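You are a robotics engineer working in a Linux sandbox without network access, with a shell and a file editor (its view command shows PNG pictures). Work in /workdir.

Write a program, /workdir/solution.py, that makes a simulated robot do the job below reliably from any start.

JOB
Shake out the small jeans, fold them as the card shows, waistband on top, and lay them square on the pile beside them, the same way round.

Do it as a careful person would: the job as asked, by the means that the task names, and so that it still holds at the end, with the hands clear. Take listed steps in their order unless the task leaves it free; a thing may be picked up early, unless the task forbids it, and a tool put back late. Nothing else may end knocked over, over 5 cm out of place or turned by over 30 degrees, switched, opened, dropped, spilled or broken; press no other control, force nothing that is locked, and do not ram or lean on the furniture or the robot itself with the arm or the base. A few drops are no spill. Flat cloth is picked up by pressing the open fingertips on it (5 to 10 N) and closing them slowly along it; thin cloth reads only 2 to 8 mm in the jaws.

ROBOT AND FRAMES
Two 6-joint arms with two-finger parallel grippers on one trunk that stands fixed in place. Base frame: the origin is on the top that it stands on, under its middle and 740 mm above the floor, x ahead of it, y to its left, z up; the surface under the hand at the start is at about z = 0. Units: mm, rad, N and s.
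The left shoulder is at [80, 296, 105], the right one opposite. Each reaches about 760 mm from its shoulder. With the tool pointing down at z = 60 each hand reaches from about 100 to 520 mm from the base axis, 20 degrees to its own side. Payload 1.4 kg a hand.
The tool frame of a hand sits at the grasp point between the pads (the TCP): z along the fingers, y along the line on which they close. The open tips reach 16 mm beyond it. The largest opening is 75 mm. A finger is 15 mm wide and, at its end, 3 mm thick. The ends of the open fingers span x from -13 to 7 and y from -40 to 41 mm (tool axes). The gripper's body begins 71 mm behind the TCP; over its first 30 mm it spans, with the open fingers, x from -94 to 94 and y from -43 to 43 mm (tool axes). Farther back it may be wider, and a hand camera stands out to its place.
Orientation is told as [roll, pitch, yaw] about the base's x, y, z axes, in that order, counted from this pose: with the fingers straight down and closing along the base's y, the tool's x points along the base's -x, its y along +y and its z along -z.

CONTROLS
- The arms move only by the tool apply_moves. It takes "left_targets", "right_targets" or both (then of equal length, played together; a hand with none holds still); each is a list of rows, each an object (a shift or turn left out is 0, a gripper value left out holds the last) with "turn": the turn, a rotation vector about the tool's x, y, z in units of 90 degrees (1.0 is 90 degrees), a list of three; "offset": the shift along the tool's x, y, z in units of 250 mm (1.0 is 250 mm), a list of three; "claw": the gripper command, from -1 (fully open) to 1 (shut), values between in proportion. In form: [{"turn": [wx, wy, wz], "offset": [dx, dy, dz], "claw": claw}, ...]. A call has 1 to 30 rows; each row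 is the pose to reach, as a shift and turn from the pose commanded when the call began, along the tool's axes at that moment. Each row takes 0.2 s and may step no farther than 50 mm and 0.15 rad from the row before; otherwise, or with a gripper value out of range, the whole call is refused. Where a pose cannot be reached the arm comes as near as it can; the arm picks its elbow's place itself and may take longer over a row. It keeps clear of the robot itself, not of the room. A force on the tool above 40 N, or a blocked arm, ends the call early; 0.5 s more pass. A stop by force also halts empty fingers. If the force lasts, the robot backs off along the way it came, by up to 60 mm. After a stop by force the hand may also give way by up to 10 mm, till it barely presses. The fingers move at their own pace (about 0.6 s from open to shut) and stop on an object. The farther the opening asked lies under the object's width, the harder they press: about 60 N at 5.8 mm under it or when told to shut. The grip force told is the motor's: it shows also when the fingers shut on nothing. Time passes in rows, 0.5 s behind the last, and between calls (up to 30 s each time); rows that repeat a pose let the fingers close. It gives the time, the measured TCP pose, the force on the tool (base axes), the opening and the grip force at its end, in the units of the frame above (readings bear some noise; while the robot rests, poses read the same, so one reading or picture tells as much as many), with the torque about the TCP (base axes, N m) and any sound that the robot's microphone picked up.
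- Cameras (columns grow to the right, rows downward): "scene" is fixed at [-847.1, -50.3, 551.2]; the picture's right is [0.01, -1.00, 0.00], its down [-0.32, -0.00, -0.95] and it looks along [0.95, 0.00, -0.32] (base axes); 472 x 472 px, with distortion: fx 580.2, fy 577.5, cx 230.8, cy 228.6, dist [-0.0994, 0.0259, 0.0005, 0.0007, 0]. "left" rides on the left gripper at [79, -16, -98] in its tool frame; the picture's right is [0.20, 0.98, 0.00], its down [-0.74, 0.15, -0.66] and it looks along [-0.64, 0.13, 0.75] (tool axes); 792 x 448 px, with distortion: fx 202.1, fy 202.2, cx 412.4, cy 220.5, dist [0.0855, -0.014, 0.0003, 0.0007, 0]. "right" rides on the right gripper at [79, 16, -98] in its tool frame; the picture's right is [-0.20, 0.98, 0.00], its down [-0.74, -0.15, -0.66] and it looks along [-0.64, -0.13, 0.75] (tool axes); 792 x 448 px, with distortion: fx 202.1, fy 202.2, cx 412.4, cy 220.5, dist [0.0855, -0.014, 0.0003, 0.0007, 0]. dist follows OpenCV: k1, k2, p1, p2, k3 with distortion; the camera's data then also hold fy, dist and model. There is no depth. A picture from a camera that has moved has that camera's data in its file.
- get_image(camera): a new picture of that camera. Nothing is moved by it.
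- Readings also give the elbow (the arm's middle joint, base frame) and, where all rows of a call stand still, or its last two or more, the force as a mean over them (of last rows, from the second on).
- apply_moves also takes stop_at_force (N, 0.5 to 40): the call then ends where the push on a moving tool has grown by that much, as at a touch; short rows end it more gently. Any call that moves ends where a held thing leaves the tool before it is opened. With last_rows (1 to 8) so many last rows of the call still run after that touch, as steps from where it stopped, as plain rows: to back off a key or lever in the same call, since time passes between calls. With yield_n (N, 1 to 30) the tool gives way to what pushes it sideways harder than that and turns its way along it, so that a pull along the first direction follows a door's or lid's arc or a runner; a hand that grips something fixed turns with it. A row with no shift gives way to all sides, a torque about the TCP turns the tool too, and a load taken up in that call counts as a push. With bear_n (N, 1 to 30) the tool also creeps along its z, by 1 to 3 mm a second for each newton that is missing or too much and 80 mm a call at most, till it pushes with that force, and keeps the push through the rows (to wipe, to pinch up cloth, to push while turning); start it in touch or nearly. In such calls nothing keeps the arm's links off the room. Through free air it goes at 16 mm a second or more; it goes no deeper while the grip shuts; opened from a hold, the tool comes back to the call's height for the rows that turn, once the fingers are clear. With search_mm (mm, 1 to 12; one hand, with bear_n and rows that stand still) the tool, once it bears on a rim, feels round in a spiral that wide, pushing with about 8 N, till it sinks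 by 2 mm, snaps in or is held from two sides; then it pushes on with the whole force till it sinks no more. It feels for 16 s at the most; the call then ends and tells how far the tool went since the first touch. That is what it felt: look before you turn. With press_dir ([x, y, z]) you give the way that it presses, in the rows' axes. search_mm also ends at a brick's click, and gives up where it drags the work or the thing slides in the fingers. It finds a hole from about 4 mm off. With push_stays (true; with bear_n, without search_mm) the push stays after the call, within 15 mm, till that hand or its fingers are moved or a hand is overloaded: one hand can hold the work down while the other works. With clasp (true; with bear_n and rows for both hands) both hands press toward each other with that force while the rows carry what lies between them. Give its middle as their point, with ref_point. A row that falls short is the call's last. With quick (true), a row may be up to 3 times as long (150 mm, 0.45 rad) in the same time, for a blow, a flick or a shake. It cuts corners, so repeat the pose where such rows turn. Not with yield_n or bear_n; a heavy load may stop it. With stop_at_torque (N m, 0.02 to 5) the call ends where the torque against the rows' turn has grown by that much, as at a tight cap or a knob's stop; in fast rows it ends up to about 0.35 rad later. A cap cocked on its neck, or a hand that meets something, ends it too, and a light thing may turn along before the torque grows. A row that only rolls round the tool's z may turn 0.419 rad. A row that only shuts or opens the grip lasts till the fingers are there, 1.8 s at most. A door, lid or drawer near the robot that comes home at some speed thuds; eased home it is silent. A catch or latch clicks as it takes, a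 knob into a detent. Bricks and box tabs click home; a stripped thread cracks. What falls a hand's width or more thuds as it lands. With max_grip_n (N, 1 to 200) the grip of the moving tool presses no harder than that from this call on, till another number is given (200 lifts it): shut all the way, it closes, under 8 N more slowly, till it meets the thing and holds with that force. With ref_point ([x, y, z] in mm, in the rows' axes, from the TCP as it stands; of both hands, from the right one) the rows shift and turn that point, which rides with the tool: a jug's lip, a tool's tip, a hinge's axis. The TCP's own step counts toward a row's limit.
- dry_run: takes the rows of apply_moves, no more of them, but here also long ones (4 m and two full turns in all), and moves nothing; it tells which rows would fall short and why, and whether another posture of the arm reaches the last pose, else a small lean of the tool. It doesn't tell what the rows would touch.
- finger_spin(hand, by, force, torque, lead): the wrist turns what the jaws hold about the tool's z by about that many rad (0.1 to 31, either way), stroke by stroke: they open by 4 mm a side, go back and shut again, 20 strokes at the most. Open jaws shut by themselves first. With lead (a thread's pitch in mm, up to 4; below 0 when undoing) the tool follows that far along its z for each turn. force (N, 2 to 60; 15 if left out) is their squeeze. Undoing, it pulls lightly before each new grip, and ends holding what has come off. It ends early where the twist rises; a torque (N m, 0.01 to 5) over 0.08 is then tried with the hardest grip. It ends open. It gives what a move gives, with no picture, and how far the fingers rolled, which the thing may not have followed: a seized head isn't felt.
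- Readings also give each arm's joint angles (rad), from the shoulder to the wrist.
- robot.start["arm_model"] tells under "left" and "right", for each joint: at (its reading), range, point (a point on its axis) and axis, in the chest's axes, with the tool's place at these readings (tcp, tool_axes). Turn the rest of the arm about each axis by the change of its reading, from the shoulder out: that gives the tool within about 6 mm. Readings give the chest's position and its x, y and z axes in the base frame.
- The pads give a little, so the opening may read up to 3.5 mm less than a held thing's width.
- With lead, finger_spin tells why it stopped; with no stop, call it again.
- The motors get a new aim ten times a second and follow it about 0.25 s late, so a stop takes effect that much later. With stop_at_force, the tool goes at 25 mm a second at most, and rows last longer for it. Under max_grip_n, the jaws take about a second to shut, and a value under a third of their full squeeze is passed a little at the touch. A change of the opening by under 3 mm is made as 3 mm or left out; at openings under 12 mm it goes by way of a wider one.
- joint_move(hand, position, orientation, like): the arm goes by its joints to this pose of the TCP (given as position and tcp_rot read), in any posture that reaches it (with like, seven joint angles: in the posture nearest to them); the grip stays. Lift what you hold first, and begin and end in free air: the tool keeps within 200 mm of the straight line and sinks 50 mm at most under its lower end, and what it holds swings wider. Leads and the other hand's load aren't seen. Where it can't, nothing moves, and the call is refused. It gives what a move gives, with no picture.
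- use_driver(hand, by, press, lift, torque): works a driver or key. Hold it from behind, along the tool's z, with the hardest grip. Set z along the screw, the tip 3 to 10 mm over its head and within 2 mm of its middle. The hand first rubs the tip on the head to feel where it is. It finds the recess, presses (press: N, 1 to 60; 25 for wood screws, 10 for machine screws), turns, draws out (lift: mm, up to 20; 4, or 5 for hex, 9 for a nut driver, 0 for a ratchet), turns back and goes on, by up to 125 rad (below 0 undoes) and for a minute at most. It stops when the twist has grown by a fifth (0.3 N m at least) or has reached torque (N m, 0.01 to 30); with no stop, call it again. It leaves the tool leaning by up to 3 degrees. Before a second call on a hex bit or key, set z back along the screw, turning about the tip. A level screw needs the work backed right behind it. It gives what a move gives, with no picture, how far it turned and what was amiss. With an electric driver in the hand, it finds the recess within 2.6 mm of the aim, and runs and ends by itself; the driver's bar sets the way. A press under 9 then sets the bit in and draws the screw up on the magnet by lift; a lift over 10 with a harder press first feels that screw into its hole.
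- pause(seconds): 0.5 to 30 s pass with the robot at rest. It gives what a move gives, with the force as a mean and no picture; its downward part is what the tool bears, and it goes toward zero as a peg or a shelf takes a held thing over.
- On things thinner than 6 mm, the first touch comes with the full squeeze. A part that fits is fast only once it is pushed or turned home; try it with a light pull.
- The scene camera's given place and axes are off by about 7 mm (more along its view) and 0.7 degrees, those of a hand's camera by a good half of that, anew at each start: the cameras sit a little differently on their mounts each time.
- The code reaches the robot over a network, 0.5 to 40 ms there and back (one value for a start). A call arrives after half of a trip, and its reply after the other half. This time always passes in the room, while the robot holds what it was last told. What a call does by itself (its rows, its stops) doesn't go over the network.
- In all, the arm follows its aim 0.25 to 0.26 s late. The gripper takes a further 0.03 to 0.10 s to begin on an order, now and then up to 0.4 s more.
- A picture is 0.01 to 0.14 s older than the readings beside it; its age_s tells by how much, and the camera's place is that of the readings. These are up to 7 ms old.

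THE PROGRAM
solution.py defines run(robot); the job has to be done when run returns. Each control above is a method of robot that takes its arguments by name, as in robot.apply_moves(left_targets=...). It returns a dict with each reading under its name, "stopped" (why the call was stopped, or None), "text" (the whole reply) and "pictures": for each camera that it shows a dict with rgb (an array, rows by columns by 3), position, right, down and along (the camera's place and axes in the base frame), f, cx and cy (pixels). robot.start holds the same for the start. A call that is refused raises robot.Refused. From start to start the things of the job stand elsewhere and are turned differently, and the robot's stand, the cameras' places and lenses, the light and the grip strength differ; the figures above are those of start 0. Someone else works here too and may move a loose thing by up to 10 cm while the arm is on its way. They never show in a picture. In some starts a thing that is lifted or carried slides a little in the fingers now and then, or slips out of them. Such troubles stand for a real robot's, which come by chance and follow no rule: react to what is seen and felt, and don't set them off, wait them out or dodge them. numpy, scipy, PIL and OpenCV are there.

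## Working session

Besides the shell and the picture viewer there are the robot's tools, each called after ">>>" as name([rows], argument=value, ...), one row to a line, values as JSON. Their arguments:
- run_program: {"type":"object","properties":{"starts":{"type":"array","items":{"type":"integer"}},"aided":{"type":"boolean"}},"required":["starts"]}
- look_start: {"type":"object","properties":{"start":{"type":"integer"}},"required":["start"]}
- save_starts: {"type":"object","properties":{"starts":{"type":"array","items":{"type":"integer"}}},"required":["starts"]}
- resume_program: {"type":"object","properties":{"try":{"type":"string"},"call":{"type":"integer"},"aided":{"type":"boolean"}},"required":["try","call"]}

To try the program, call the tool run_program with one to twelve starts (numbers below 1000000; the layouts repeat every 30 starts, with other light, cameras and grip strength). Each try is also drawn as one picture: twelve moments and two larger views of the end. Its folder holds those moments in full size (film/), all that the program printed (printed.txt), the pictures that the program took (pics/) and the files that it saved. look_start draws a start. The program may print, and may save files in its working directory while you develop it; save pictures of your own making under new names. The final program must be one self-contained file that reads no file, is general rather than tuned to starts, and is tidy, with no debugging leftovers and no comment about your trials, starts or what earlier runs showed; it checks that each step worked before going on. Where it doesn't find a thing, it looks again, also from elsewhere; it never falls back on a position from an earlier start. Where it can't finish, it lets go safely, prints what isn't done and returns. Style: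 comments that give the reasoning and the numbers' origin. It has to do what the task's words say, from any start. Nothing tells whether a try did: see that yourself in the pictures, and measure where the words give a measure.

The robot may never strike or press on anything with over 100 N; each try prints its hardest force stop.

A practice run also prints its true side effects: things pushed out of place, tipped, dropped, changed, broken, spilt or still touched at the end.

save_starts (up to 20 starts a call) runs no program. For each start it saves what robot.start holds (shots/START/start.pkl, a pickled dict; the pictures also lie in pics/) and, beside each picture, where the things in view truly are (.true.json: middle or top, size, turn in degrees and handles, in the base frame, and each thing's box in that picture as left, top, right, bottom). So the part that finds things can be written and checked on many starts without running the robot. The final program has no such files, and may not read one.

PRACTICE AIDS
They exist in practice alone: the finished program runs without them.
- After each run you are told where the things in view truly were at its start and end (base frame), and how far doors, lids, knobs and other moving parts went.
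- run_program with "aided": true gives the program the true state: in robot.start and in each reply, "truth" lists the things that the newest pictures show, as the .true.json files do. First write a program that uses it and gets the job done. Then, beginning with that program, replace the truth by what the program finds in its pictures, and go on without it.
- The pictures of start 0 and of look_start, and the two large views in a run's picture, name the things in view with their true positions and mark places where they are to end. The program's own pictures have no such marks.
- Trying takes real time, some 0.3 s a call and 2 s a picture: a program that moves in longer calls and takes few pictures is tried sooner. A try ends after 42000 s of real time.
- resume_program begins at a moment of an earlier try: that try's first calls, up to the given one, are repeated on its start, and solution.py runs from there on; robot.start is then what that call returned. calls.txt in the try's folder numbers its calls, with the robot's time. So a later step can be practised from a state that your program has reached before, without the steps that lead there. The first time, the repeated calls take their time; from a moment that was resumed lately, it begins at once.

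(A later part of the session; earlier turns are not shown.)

View /workdir/tmp/a.png

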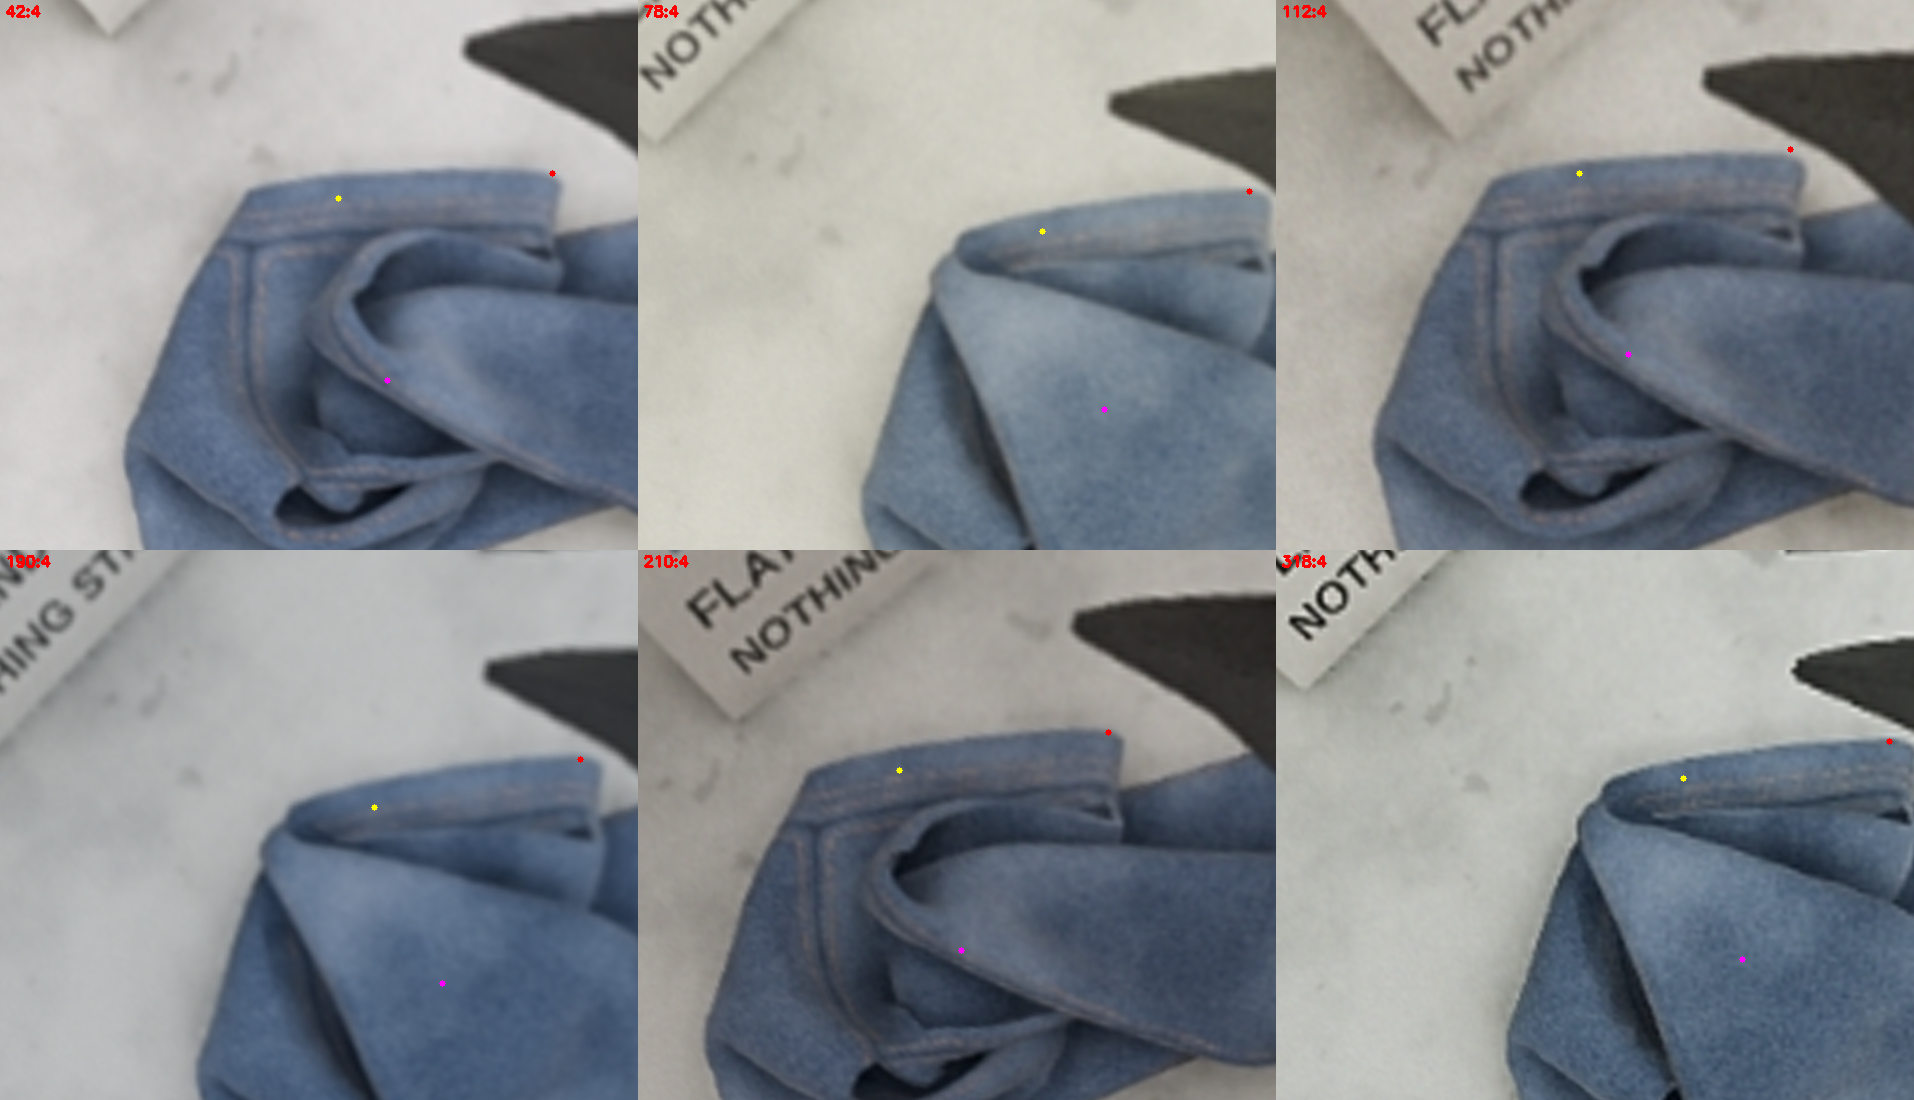

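```bash
cd /workdir; ls dev; wc -l dev/*.py
```

```text
air.py
arm.py
base.py
base_v1.py
cal.py
crops.py
dbg.py
e1.py
e10.py
e11.py
e2.py
e3.py
e4.py
e5.py
e6.py
e7.py
e8.py
e9.py
fake.py
grid.py
kin.py
last.py
late.py
mk.sh
mont.py
plan.py
r1.py
r2.py
r3.py
reg.py
reg2.py
see.py
tools.py
upright.py
vis.py
    68 dev/air.py
   126 dev/arm.py
   167 dev/base.py
   143 dev/base_v1.py
    98 dev/cal.py
    12 dev/crops.py
   171 dev/dbg.py
    30 dev/e1.py
    63 dev/e10.py
    32 dev/e11.py
    25 dev/e2.py
    27 dev/e3.py
    20 dev/e4.py
    46 dev/e5.py
    26 dev/e6.py
    22 dev/e7.py
    18 dev/e8.py
    45 dev/e9.py
    33 dev/fake.py
    17 dev/grid.py
    32 dev/kin.py
    20 dev/last.py
   144 dev/late.py
    11 dev/mont.py
   155 dev/plan.py
     9 dev/r1.py
    26 dev/r2.py
     8 dev/r3.py
    59 dev/reg.py
    31 dev/reg2.py
    51 dev/see.py
    26 dev/tools.py
    12 dev/upright.py
    29 dev/vis.py
  1802 total
```

```bash
cd /workdir/dev; cat base.py plan.py arm.py
```

```text
import numpy as np
import cv2
from scipy import ndimage
from scipy.linalg import block_diag
from scipy.optimize import least_squares, minimize
from scipy.spatial.transform import Rotation

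# ------------------------------------------------------------------ the arms
# Lengths are read off robot.start["arm_model"] (mm). Joint angles are counted
# here from the posture "upper arm upright, tool straight down", with the same
# signs for both arms: turn, shoulder, elbow, wrist pitch, wrist side, roll.
SIDES = ("left", "right")
OTHER = {"left": "right", "right": "left"}
BASE = {"left": np.array([60.0, 300.0, 0.0]), "right": np.array([60.0, -300.0, 0.0])}
SHOULDER_OUT, SHOULDER_UP, UPPER_ARM, WRIST_DROP = 20.0, 105.0, 264.0, 74.0
FOREARM = np.array([245.0, 0.0, 60.0])
WRIST_TO_TCP = np.array([44.0, 0.0, 166.3])
# The joints' ranges, less 0.06 rad, and less what would stretch the elbow or bring two wrist axes into line.
Q_LOW = np.array([-2.5, -1.47, -1.0, -3.04, -1.3, -2.0])
Q_HIGH = np.array([2.5, 2.0, 1.42, -0.09, 1.3, 2.0])
TOOL_DOWN = np.diag([-1.0, 1.0, -1.0])
UP = np.array([0.0, 0.0, 1.0])
TIP = 16.0          # the fingertips lie this far beyond the TCP
FULL_OPEN = 75.0
# What the motors' readings miss: an angle for each joint and a shift of the whole arm. calibrate() fills these in.
BIAS = {side: np.zeros(6) for side in SIDES}
SHIFT = {side: np.zeros(3) for side in SIDES}


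def turn_about(axis, angle):
    """Rotation matrices about a base axis (0, 1, 2) for an array of angles."""
    angle = np.asarray(angle, float)
    i, j = (axis + 1) % 3, (axis + 2) % 3
    R = np.zeros(angle.shape + (3, 3))
    R[..., axis, axis] = 1.0
    R[..., i, i] = R[..., j, j] = np.cos(angle)
    R[..., j, i] = np.sin(angle)
    R[..., i, j] = -R[..., j, i]
    return R


def rpy(roll, pitch, yaw):
    return turn_about(2, yaw) @ turn_about(1, pitch) @ turn_about(0, roll) @ TOOL_DOWN


def rotvec(R):
    return Rotation.from_matrix(R).as_rotvec()


def rotmat(v):
    return Rotation.from_rotvec(v).as_matrix()


def unit(v):
    v = np.asarray(v, float)
    return v / (np.linalg.norm(v, axis=-1, keepdims=True) + 1e-12)


def heading(angle):
    return np.array([np.cos(angle), np.sin(angle)])


def bearing(v):
    return float(np.arctan2(v[1], v[0]))


def left_of(v):
    return np.array([-v[1], v[0]])


def wrap(angle):
    return (angle + np.pi) % (2 * np.pi) - np.pi


def at_height(xy, z):
    return np.array([xy[0], xy[1], z], float)


def joints_of(side, read):
    s = 1.0 if side == "right" else -1.0
    return np.array([s * read[0], read[1], read[3] - np.pi / 2, read[4] - np.pi / 2,
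                     s * (read[5] - np.pi / 2), s * read[6]])


def chain(side, q):
    """Shoulder, elbow, knuckle and wrist points, the wrist link's axes, and the tool's pose."""
    q = np.asarray(q, float) + BIAS[side]
    Ra = turn_about(2, q[..., 0])
    shoulder = BASE[side] + SHIFT[side] + Ra @ np.array([SHOULDER_OUT, 0, SHOULDER_UP])
    elbow = shoulder + Ra @ turn_about(1, q[..., 1]) @ (UPPER_ARM * UP)
    knuckle = elbow + Ra @ turn_about(1, q[..., 1] + q[..., 2]) @ FOREARM
    Rw = Ra @ turn_about(1, q[..., 1] + q[..., 2] + q[..., 3])
    wrist = knuckle - Rw @ (WRIST_DROP * UP)
    R = Rw @ turn_about(0, -q[..., 4]) @ turn_about(2, -q[..., 5]) @ TOOL_DOWN
    return shoulder, elbow, knuckle, wrist, Rw, wrist + R @ WRIST_TO_TCP, R


def fk(side, q):
    return chain(side, q)[5:]


def as_read(side, q):
    """The tool's pose as the robot itself reckons it."""
    p, R = fk(side, q - BIAS[side])
    return p - SHIFT[side], R


def tip_of(side, q):
    p, R = fk(side, q)
    return p + TIP * R[..., 2]


def reach(side, tip, wrist):
    """Joint angles that put the fingertips at a place, given the hand's pitch and its two other wrist angles."""
    wrist = wrist + wrist_angles(BIAS[side])
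    Rw = turn_about(1, wrist[..., 0])
    R = Rw @ turn_about(0, -wrist[..., 1]) @ turn_about(2, -wrist[..., 2]) @ TOOL_DOWN
    hand = R @ (WRIST_TO_TCP + TIP * UP) - Rw @ (WRIST_DROP * UP)
    t = np.asarray(tip, float) - BASE[side] - SHIFT[side]
    ahead = np.sqrt(np.maximum(t[..., 0] ** 2 + t[..., 1] ** 2 - hand[..., 1] ** 2, 1.0))
    turn = np.arctan2(t[..., 1], t[..., 0]) - np.arctan2(hand[..., 1], ahead)
    r, z = ahead - hand[..., 0] - SHOULDER_OUT, t[..., 2] - hand[..., 2] - SHOULDER_UP
    fore, d = np.linalg.norm(FOREARM), np.hypot(r, z)
    shoulder = np.arctan2(r, z) - np.arccos(np.clip((UPPER_ARM ** 2 + d ** 2 - fore ** 2) / (2 * UPPER_ARM * d), -1, 1))
    elbow = (np.pi / 2 + np.arctan2(FOREARM[2], FOREARM[0])
             - np.arccos(np.clip((UPPER_ARM ** 2 + fore ** 2 - d ** 2) / (2 * UPPER_ARM * fore), -1, 1)))
    return np.stack([turn, shoulder, elbow, wrist[..., 0] - shoulder - elbow, wrist[..., 1], wrist[..., 2]], -1) - BIAS[side]


def wrist_angles(q):
    return np.stack([q[..., 1] + q[..., 2] + q[..., 3], q[..., 4], q[..., 5]], -1)


def facing(closing, tilt=0.0):
    """The tool's turn when it closes along this bearing, with the fingers tilted from straight down towards it."""
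    return rpy(tilt, 0.0, np.asarray(closing) - np.pi / 2)


def camera_pose(side, p, R):
    """Place and axes (rows: right, down, along) of a hand's camera, from the mounts' nominal figures."""
    s = 1.0 if side == "right" else -1.0
    axes = np.array([[-0.202 * s, 0.979, 0.0], [-0.738, -0.152 * s, -0.657], [-0.644, -0.133 * s, 0.754]])
    return p + R @ np.array([79.0, 16.0 * s, -98.0]), axes @ np.swapaxes(R, -1, -2)


def arm_balls(side, q, opening=FULL_OPEN):
    """The arm as balls (centres, radii): 0-3 fingers, 4-12 the rest of the hand, then wrist and links."""
    shoulder, elbow, knuckle, wrist, Rw, p, R = chain(side, q)
    h, s = opening / 2, 1.0 if side == "right" else -1.0
    hand = np.array([[-3, h + 2, 10, 6], [-3, -h - 2, 10, 6], [-10, h + 7, -25, 15], [-10, -h - 7, -25, 15],
                     [-18, h + 11, -62, 20], [-18, -h - 11, -62, 20], [-68, h + 11, -66, 17], [-68, -h - 11, -66, 17],
                     [-44, 30, -88, 34], [-44, -30, -88, 34], [-44, 0, -130, 33],
                     [88, 16 * s, -104, 22], [30, 10 * s, -115, 14]], float)
    balls = [p[..., None, :] + hand[:, :3] @ np.swapaxes(R, -1, -2)]
    links = [wrist, wrist + Rw @ np.array([52.0, 0, 0]), knuckle]
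    q = np.asarray(q, float)
    heel = elbow + turn_about(2, q[..., 0]) @ turn_about(1, q[..., 1] + q[..., 2]) @ (FOREARM * UP)
    links += [knuckle + (heel - knuckle) * k for k in (0.25, 0.5, 0.75, 1.0)]
    links += [elbow + (shoulder - elbow) * k for k in (0.0, 0.25, 0.5, 0.75, 1.0)]
    links.append(BASE[side] + 40 * UP + 0 * shoulder)
    radii = np.r_[hand[:, 3], 36, 40, 42, 32, 32, 34, 42, 48, 38, 33, 33, 44, 40]
    return np.concatenate(balls + [np.stack(links, -2)], -2), radii


def pointing(towards, rise=0.0, roll=0.0):
    """The tool's turn when it points level along a bearing, or rises from there; unrolled, its x and camera are below."""
    return rpy(0.0, -np.pi / 2 - rise, towards) @ turn_about(2, roll)


# ------------------------------------------------------------------ keeping clear
MAST_FOOT = 52.0                                # radius of the foot of the robot's mast, at the origin
MAST_AXIS = unit([-0.36, 0.0, 1.0])             # the mast leans back
TO_WALL, WALL = heading(np.pi / 4), 480.0
CARD_HALF, CARD_DEPTH, CARD_TOP, CARD_LEAN = 210.0, 193.0, 265.0, np.radians(22.5)

ARM_MARGIN = np.r_[np.zeros(16), np.full(10, 35.0)]     # the robot keeps its forearms this much farther from the other arm


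class Room:
    """What the arms must keep off: table, mast, card (with the wall behind it) and pile."""

    def __init__(self):
        self.card = None        # middle of the card's front foot, and the direction along it
        self.pile = None        # middle, direction towards the waistbands, half length, half width, top

    def card_gap(self, p):
        foot, along = self.card
        a, n, z = (p[..., :2] - foot) @ along, (p[..., :2] - foot) @ left_of(along), p[..., 2]
        c, s = np.cos(CARD_LEAN), np.sin(CARD_LEAN)
        face = np.maximum(np.maximum(z * s - n * c, z * s + (n - CARD_DEPTH - 30) * c), z - CARD_TOP)
        return np.hypot(np.maximum(face, 0), np.maximum(abs(a) - CARD_HALF, 0))

    def pile_gap(self, p):
        middle, along, length, width, top = self.pile
        d = p[..., :2] - middle
        out = np.stack([abs(d @ along) - length, abs(d @ left_of(along)) - width, p[..., 2] - top], -1)
        return np.linalg.norm(np.maximum(out, 0), axis=-1)

    def clearance(self, side, q, opening=FULL_OPEN, other=None, floor=0.0, touching=True):
        """Least gap (mm) round the arm. With touching, the fingers may meet the table and the pile."""
        balls, radii = arm_balls(side, q, opening)
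        free = slice(4 if touching else 0, 16)
        gaps = [(balls[..., free, 2] - radii[free] - floor).min(-1)]
        if self.card is not None:
            gaps.append((self.card_gap(balls) - radii).min(-1) - 8.0)   # its place is known less well
        gaps.append((WALL - balls[..., :2] @ TO_WALL - radii).min(-1))
        if self.pile is not None:
            gaps.append((self.pile_gap(balls[..., free, :]) - radii[free]).min(-1))
        up = np.maximum(balls @ MAST_AXIS - 40.0, 0)
        girth = np.where(balls[..., 2] < 90 + radii, MAST_FOOT, 28.0)
        gaps.append((np.linalg.norm(balls - up[..., None] * MAST_AXIS - 40 * UP, axis=-1) - girth - radii).min(-1))
        own = np.linalg.norm(balls[..., :13, None, :] - balls[..., None, 20:, :], axis=-1)
        gaps.append((own - radii[:13, None] - radii[20:]).min((-1, -2)))
        own = np.linalg.norm(balls[..., 11:12, :] - balls[..., 16:19, :], axis=-1)
        gaps.append((own - radii[11] - radii[16:19]).min(-1))
        # With the wrist near the axis of the arm's base, a small step of the tool would swing the whole arm.
        out = np.stack([np.cos(q[..., 0]), np.sin(q[..., 0])], -1)
        gaps.append(((balls[..., 13, :2] - BASE[side][:2]) * out).sum(-1) - 75.0)
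        if other is not None:
            far = np.linalg.norm(balls[..., :20, None, :] - other[0][..., None, :, :], axis=-1)
            gaps.append((far - (radii + ARM_MARGIN)[:20, None] - other[1]).min((-1, -2)) - 8.0)
        return np.min(gaps, 0)


WRIST_GRID = np.stack(np.meshgrid(np.arange(-2.6, 0.9, 0.22), np.linspace(-1.25, 1.25, 11), np.linspace(-1.95, 1.95, 17),
                                  indexing="ij"), -1)
HALF_TURN = np.diag([-1.0, -1.0, 1.0])      # the jaws grip the same when rolled by half a turn


def steer(room, side, tips, turns, weights=1.0, slack=3.0, start=None, others=None, opening=12.0, grip=np.eye(3)):
    """Joint angles that take the fingertips along a path, and how badly they do it.

    The wrist often can't give the turns that are wanted, so weights say how much
    each of the tool's three axes matters at each point, and slack how many mm
    the fingertips may stray. Dynamic programming over a grid of wrist angles
    finds the best way roughly; least squares then make it smooth and exact.
    """
    tips, n = np.asarray(tips, float), len(tips)
    turns, weights = np.broadcast_to(turns, (n, 3, 3)), np.broadcast_to(weights, (n, 3))
    slack = np.broadcast_to(slack, n)

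    def misfit(q, i, most=np.inf):
        p, R = fk(side, q)
        other = None if others is None else (np.broadcast_to(others[0], (n,) + others[0].shape[-2:])[i], others[1])
        gap = room.clearance(side, q, opening, other)
        askew = (R @ grip - turns[i]) * np.sqrt(np.minimum(weights[i], most))[..., None, :]
        return np.concatenate([(p + TIP * R[..., 2] - tips[i]) / slack[i][..., None], askew.reshape(q.shape[:-1] + (9,)),
                               np.stack([np.maximum(25 - gap, 0) / 30, np.maximum(7 - gap, 0) / 1.5], -1)], -1)

    total = 0.0 if start is None else 4 * ((WRIST_GRID - wrist_angles(start)) ** 2).sum(-1)
    back = []
    for i in range(n):
        steps = []
        for axis in range(3 if i else 0):
            moves = np.stack([ndimage.shift(total, np.eye(3)[axis] * d, order=0, cval=1e9) + 0.2 * d * d
                              for d in (-2, -1, 0, 1, 2)])
            steps.append(moves.argmin(0) - 2)
            total = moves.min(0)
        back.append(steps)
        q = reach(side, tips[i], WRIST_GRID)
        beyond = np.maximum(np.maximum(Q_LOW - q, q - Q_HIGH), 0).sum(-1)
        near = beyond < 0.4
        cost = 400.0 + 400 * beyond
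        cost[near] = np.minimum((misfit(q[near], i, 12.0)[:, 3:] ** 2).sum(-1), 300) + 100 * beyond[near]
        total = total + cost
    cell = list(np.unravel_index(total.argmin(), total.shape))
    wrist = []
    for steps in back[::-1]:
        wrist.append(WRIST_GRID[tuple(cell)])
        for axis in range(len(steps) - 1, -1, -1):
            cell[axis] -= steps[axis][tuple(cell)]
    rough = np.clip(reach(side, tips, np.array(wrist[::-1])), Q_LOW + 1e-3, Q_HIGH - 1e-3)

    every = np.arange(n)
    links = 1.5 * np.kron(np.eye(n) - np.eye(n, k=-1), np.eye(6))[6 * (start is None):]
    anchor = np.zeros(len(links))
    if start is not None:
        anchor[:6] = 1.5 * start

    def jacobian(x):
        r = misfit(x.reshape(n, 6) + 1e-4 * np.eye(7, 6)[:, None], every)
        return np.vstack([block_diag(*np.moveaxis((r[:6] - r[6]) / 1e-4, 0, -1)), links])

    fit = least_squares(lambda x: np.r_[misfit(x.reshape(n, 6), every).ravel(), links @ x - anchor], rough.ravel(),
                        jacobian, bounds=(np.tile(Q_LOW, n), np.tile(Q_HIGH, n)), max_nfev=25, ftol=3e-3)
    return fit.x.reshape(n, 6), 2 * fit.cost


def polyline(corners, step=35.0):
    """Points about a step apart along straight pieces."""
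    corners = np.asarray(corners, float)
    points = [corners[:1]]
    for a, b in zip(corners, corners[1:]):
        n = max(1, int(round(np.linalg.norm((b - a)[:3]) / step)))
        points.append(a + (b - a) * np.arange(1, n + 1)[:, None] / n)
    return np.concatenate(points)


def free_way(room, side, start, goal, other, floor):
    """Joint angles of via points that join two postures in free air, or None."""
    def gap(q):
        return room.clearance(side, q, FULL_OPEN, other, floor, touching=False)

    def free(a, b):
        # 14 mm all round; where an end of the way has less, the arm must draw away from there.
        k = np.linspace(0, 1, 20)[:, None]
        q = a[..., None, :] * (1 - k) + b[..., None, :] * k
        need = np.min([gap(end) - 0.5 + 25 * abs(q - end).max(-1) for end in (start, goal)], 0)
        return (gap(q) > np.minimum(need, 14.0)).all(-1)

    if free(start, goal):
        return [goal]
    rng = np.random.default_rng(0)
    for spread in (0.25, 0.4, 0.6, 0.9):
        via = start + (goal - start) * rng.random((200, 1)) + rng.normal(0, spread, (200, 6))
        via = np.clip(via, Q_LOW, Q_HIGH)
        via = via[free(start, via)]
        via = via[free(via, goal)]
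        if len(via):
            length = abs(via - start).max(1) + abs(via - goal).max(1) + 0.2 * abs(via - (start + goal) / 2).sum(1)
            return [via[length.argmin()], goal]
    return None


# ------------------------------------------------------------------ moving
# The joints' stiffness in N mm per rad, to work out how far beyond the table
# an aim must lie for a given push.
STIFFNESS = np.array([80e3, 80e3, 80e3, 10e3, 10e3, 10e3])
ROW_MM, ROW_RAD = 49.0, 0.147       # just under the longest row allowed


class Trouble(Exception):
    """A step went wrong in a way that calls for a new look at the jeans."""


def row_sizes(side, q, mm=ROW_MM, rad=ROW_RAD):
    """How many rows each step of a joint path is worth."""
    p, R = as_read(side, q)
    return np.maximum(np.linalg.norm(np.diff(p, axis=0), axis=1) / mm,
                      np.linalg.norm(rotvec(np.swapaxes(R[:-1], 1, 2) @ R[1:]), axis=1) / rad)


def paced(paths, mm=45.0):
    """Joint paths (side: postures, equally many) cut anew into even rows; each path's first posture is left out."""
    n = len(next(iter(paths.values())))
    where = np.linspace(0, n - 1, 20 * (n - 1) + 1)
    fine = {s: np.stack([np.interp(where, np.arange(n), c) for c in np.transpose(q)], -1) for s, q in paths.items()}
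    length = np.r_[0, np.max([row_sizes(s, q, mm, 0.138) for s, q in fine.items()], 0).cumsum()]
    marks = np.linspace(0, length[-1], max(int(np.ceil(length[-1])), 1) + 1)[1:]
    return {s: list(np.stack([np.interp(marks, length, c) for c in q.T], -1)) for s, q in fine.items()}


class Rig:
    """The two arms. They are commanded by joint angles, so that every row is within reach."""

    def __init__(self, robot):
        self.robot, self.room = robot, Room()
        self.last = robot.start
        self.aim = {s: self.joints(s) for s in SIDES}
        self.sent = {s: self.pose(s) for s in SIDES}        # the pose that the next rows count from
        self.opening = {s: FULL_OPEN for s in SIDES}
        self.mount = {s: np.zeros(6) for s in SIDES}        # how each camera sits off its told place: mm, rad

    def pose(self, side):
        return np.array(self.last[side + "_position"], float), rpy(*self.last[side + "_tcp_rot"])

    def tip(self, side):
        return tip_of(side, self.joints(side))

    def joints(self, side):
        return joints_of(side, self.last[side + "_joint angles"])

    def balls(self, side):
        balls, radii = arm_balls(side, self.joints(side), self.width(side))
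        return balls, radii + ARM_MARGIN

    def width(self, side):
        return float(self.last[side + "_gripper_width"])

    def force(self, side):
        return np.array(self.last[side + "_force"], float)

    def play(self, paths, quick=False, **options):
        """Run paths (side: list of postures, or of (posture, opening)) together; steps too long are split."""
        rows = {s: [np.r_[self.aim[s], self.opening[s]]] for s in paths}
        for i in range(max(len(path) for path in paths.values())):
            ends = {}
            for s, path in paths.items():
                goal = path[min(i, len(path) - 1)]
                goal = np.r_[goal] if isinstance(goal, tuple) else np.r_[goal, rows[s][-1][6]]
                ends[s] = np.r_[rows[s][-1][:6], goal[6]], goal
            size = max(row_sizes(s, np.linspace(a[:6], b[:6], 9)).max() * 8 for s, (a, b) in ends.items())
            for s, (a, b) in ends.items():
                rows[s] += list(np.linspace(a, b, max(int(np.ceil(size / (3 if quick else 1))), 1) + 1)[1:])
        if quick:
            options["quick"] = True
        for i in range(1, len(rows[s]), 30):
            for s in paths:
                p0, R0 = self.sent[s]
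                options[s + "_targets"] = [
                    {"offset": (R0.T @ (p - p0) / 250.0).tolist(), "turn": (rotvec(R0.T @ R) / (np.pi / 2)).tolist(),
                     "claw": float(np.clip(1 - 2 * row[6] / FULL_OPEN, -1, 1))}
                    for row in rows[s][i:i + 30] for p, R in [as_read(s, row[:6])]]
            self.last = self.robot.apply_moves(**options)
            note(self, "move")
            fault = self.last["stopped"] or ("out of reach" in self.last["text"] and "a pose was out of reach")
            for s in paths:
                row = rows[s][i:i + 30][-1]
                self.aim[s], self.opening[s] = self.joints(s) if fault else row[:6], row[6]
                self.sent[s] = self.pose(s) if fault else as_read(s, row[:6])
            if fault:
                raise Trouble(fault)

    def follow(self, paths, mm=45.0):
        self.play(paced({s: np.vstack([self.aim[s], q]) for s, q in paths.items()}, mm))

    def way_to(self, side, goal, floor=85.0, opening=FULL_OPEN):
        """Rows of a free way to a posture, with the fingers over floor (the heap is 75 mm high)."""
        via = free_way(self.room, side, self.aim[side], np.asarray(goal, float), self.balls(OTHER[side]), floor)
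        if via is None:
            raise Trouble("no free way for the %s arm" % side)
        return [(q, opening) for q in paced({side: np.vstack([self.aim[side]] + via)})[side]]

    def go(self, side, goal, **how):
        self.play({side: self.way_to(side, goal, **how)})

    def steer(self, side, tips, turns, *how, free=False, lean=0.0, **more):
        """A joint path from the present aim or, with free, from anywhere and with the jaws either way round."""
        more.setdefault("others", self.balls(OTHER[side]))
        if not free:
            return steer(self.room, side, tips, turns, *how, start=self.aim[side], **more)
        return min((steer(self.room, side, tips, turns, *how, grip=flip @ turn_about(1, lean), **more) for flip in (np.eye(3), HALF_TURN)),
                   key=lambda way: way[1])

    def picture(self, camera):
        reply = self.robot.get_image(camera=camera)
        note(self, "picture", reply)
        pic = dict(reply["pictures"][camera], camera=camera)
        if camera not in SIDES:
            return pic
        q = self.joints(camera)
        return moved(dict(pic, joints=q), camera_error(camera, q, 0.0, 0.0, self.mount[camera]))


def pressed(side, q, force):
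    """The aim at which a hand that rests in this posture pushes with this force (base axes)."""
    jacobian = (tip_of(side, q + 1e-4 * np.eye(6)) - tip_of(side, q)) / 1e-4
    return np.clip(q + jacobian @ force / STIFFNESS, Q_LOW - 0.04, Q_HIGH + 0.04)
```

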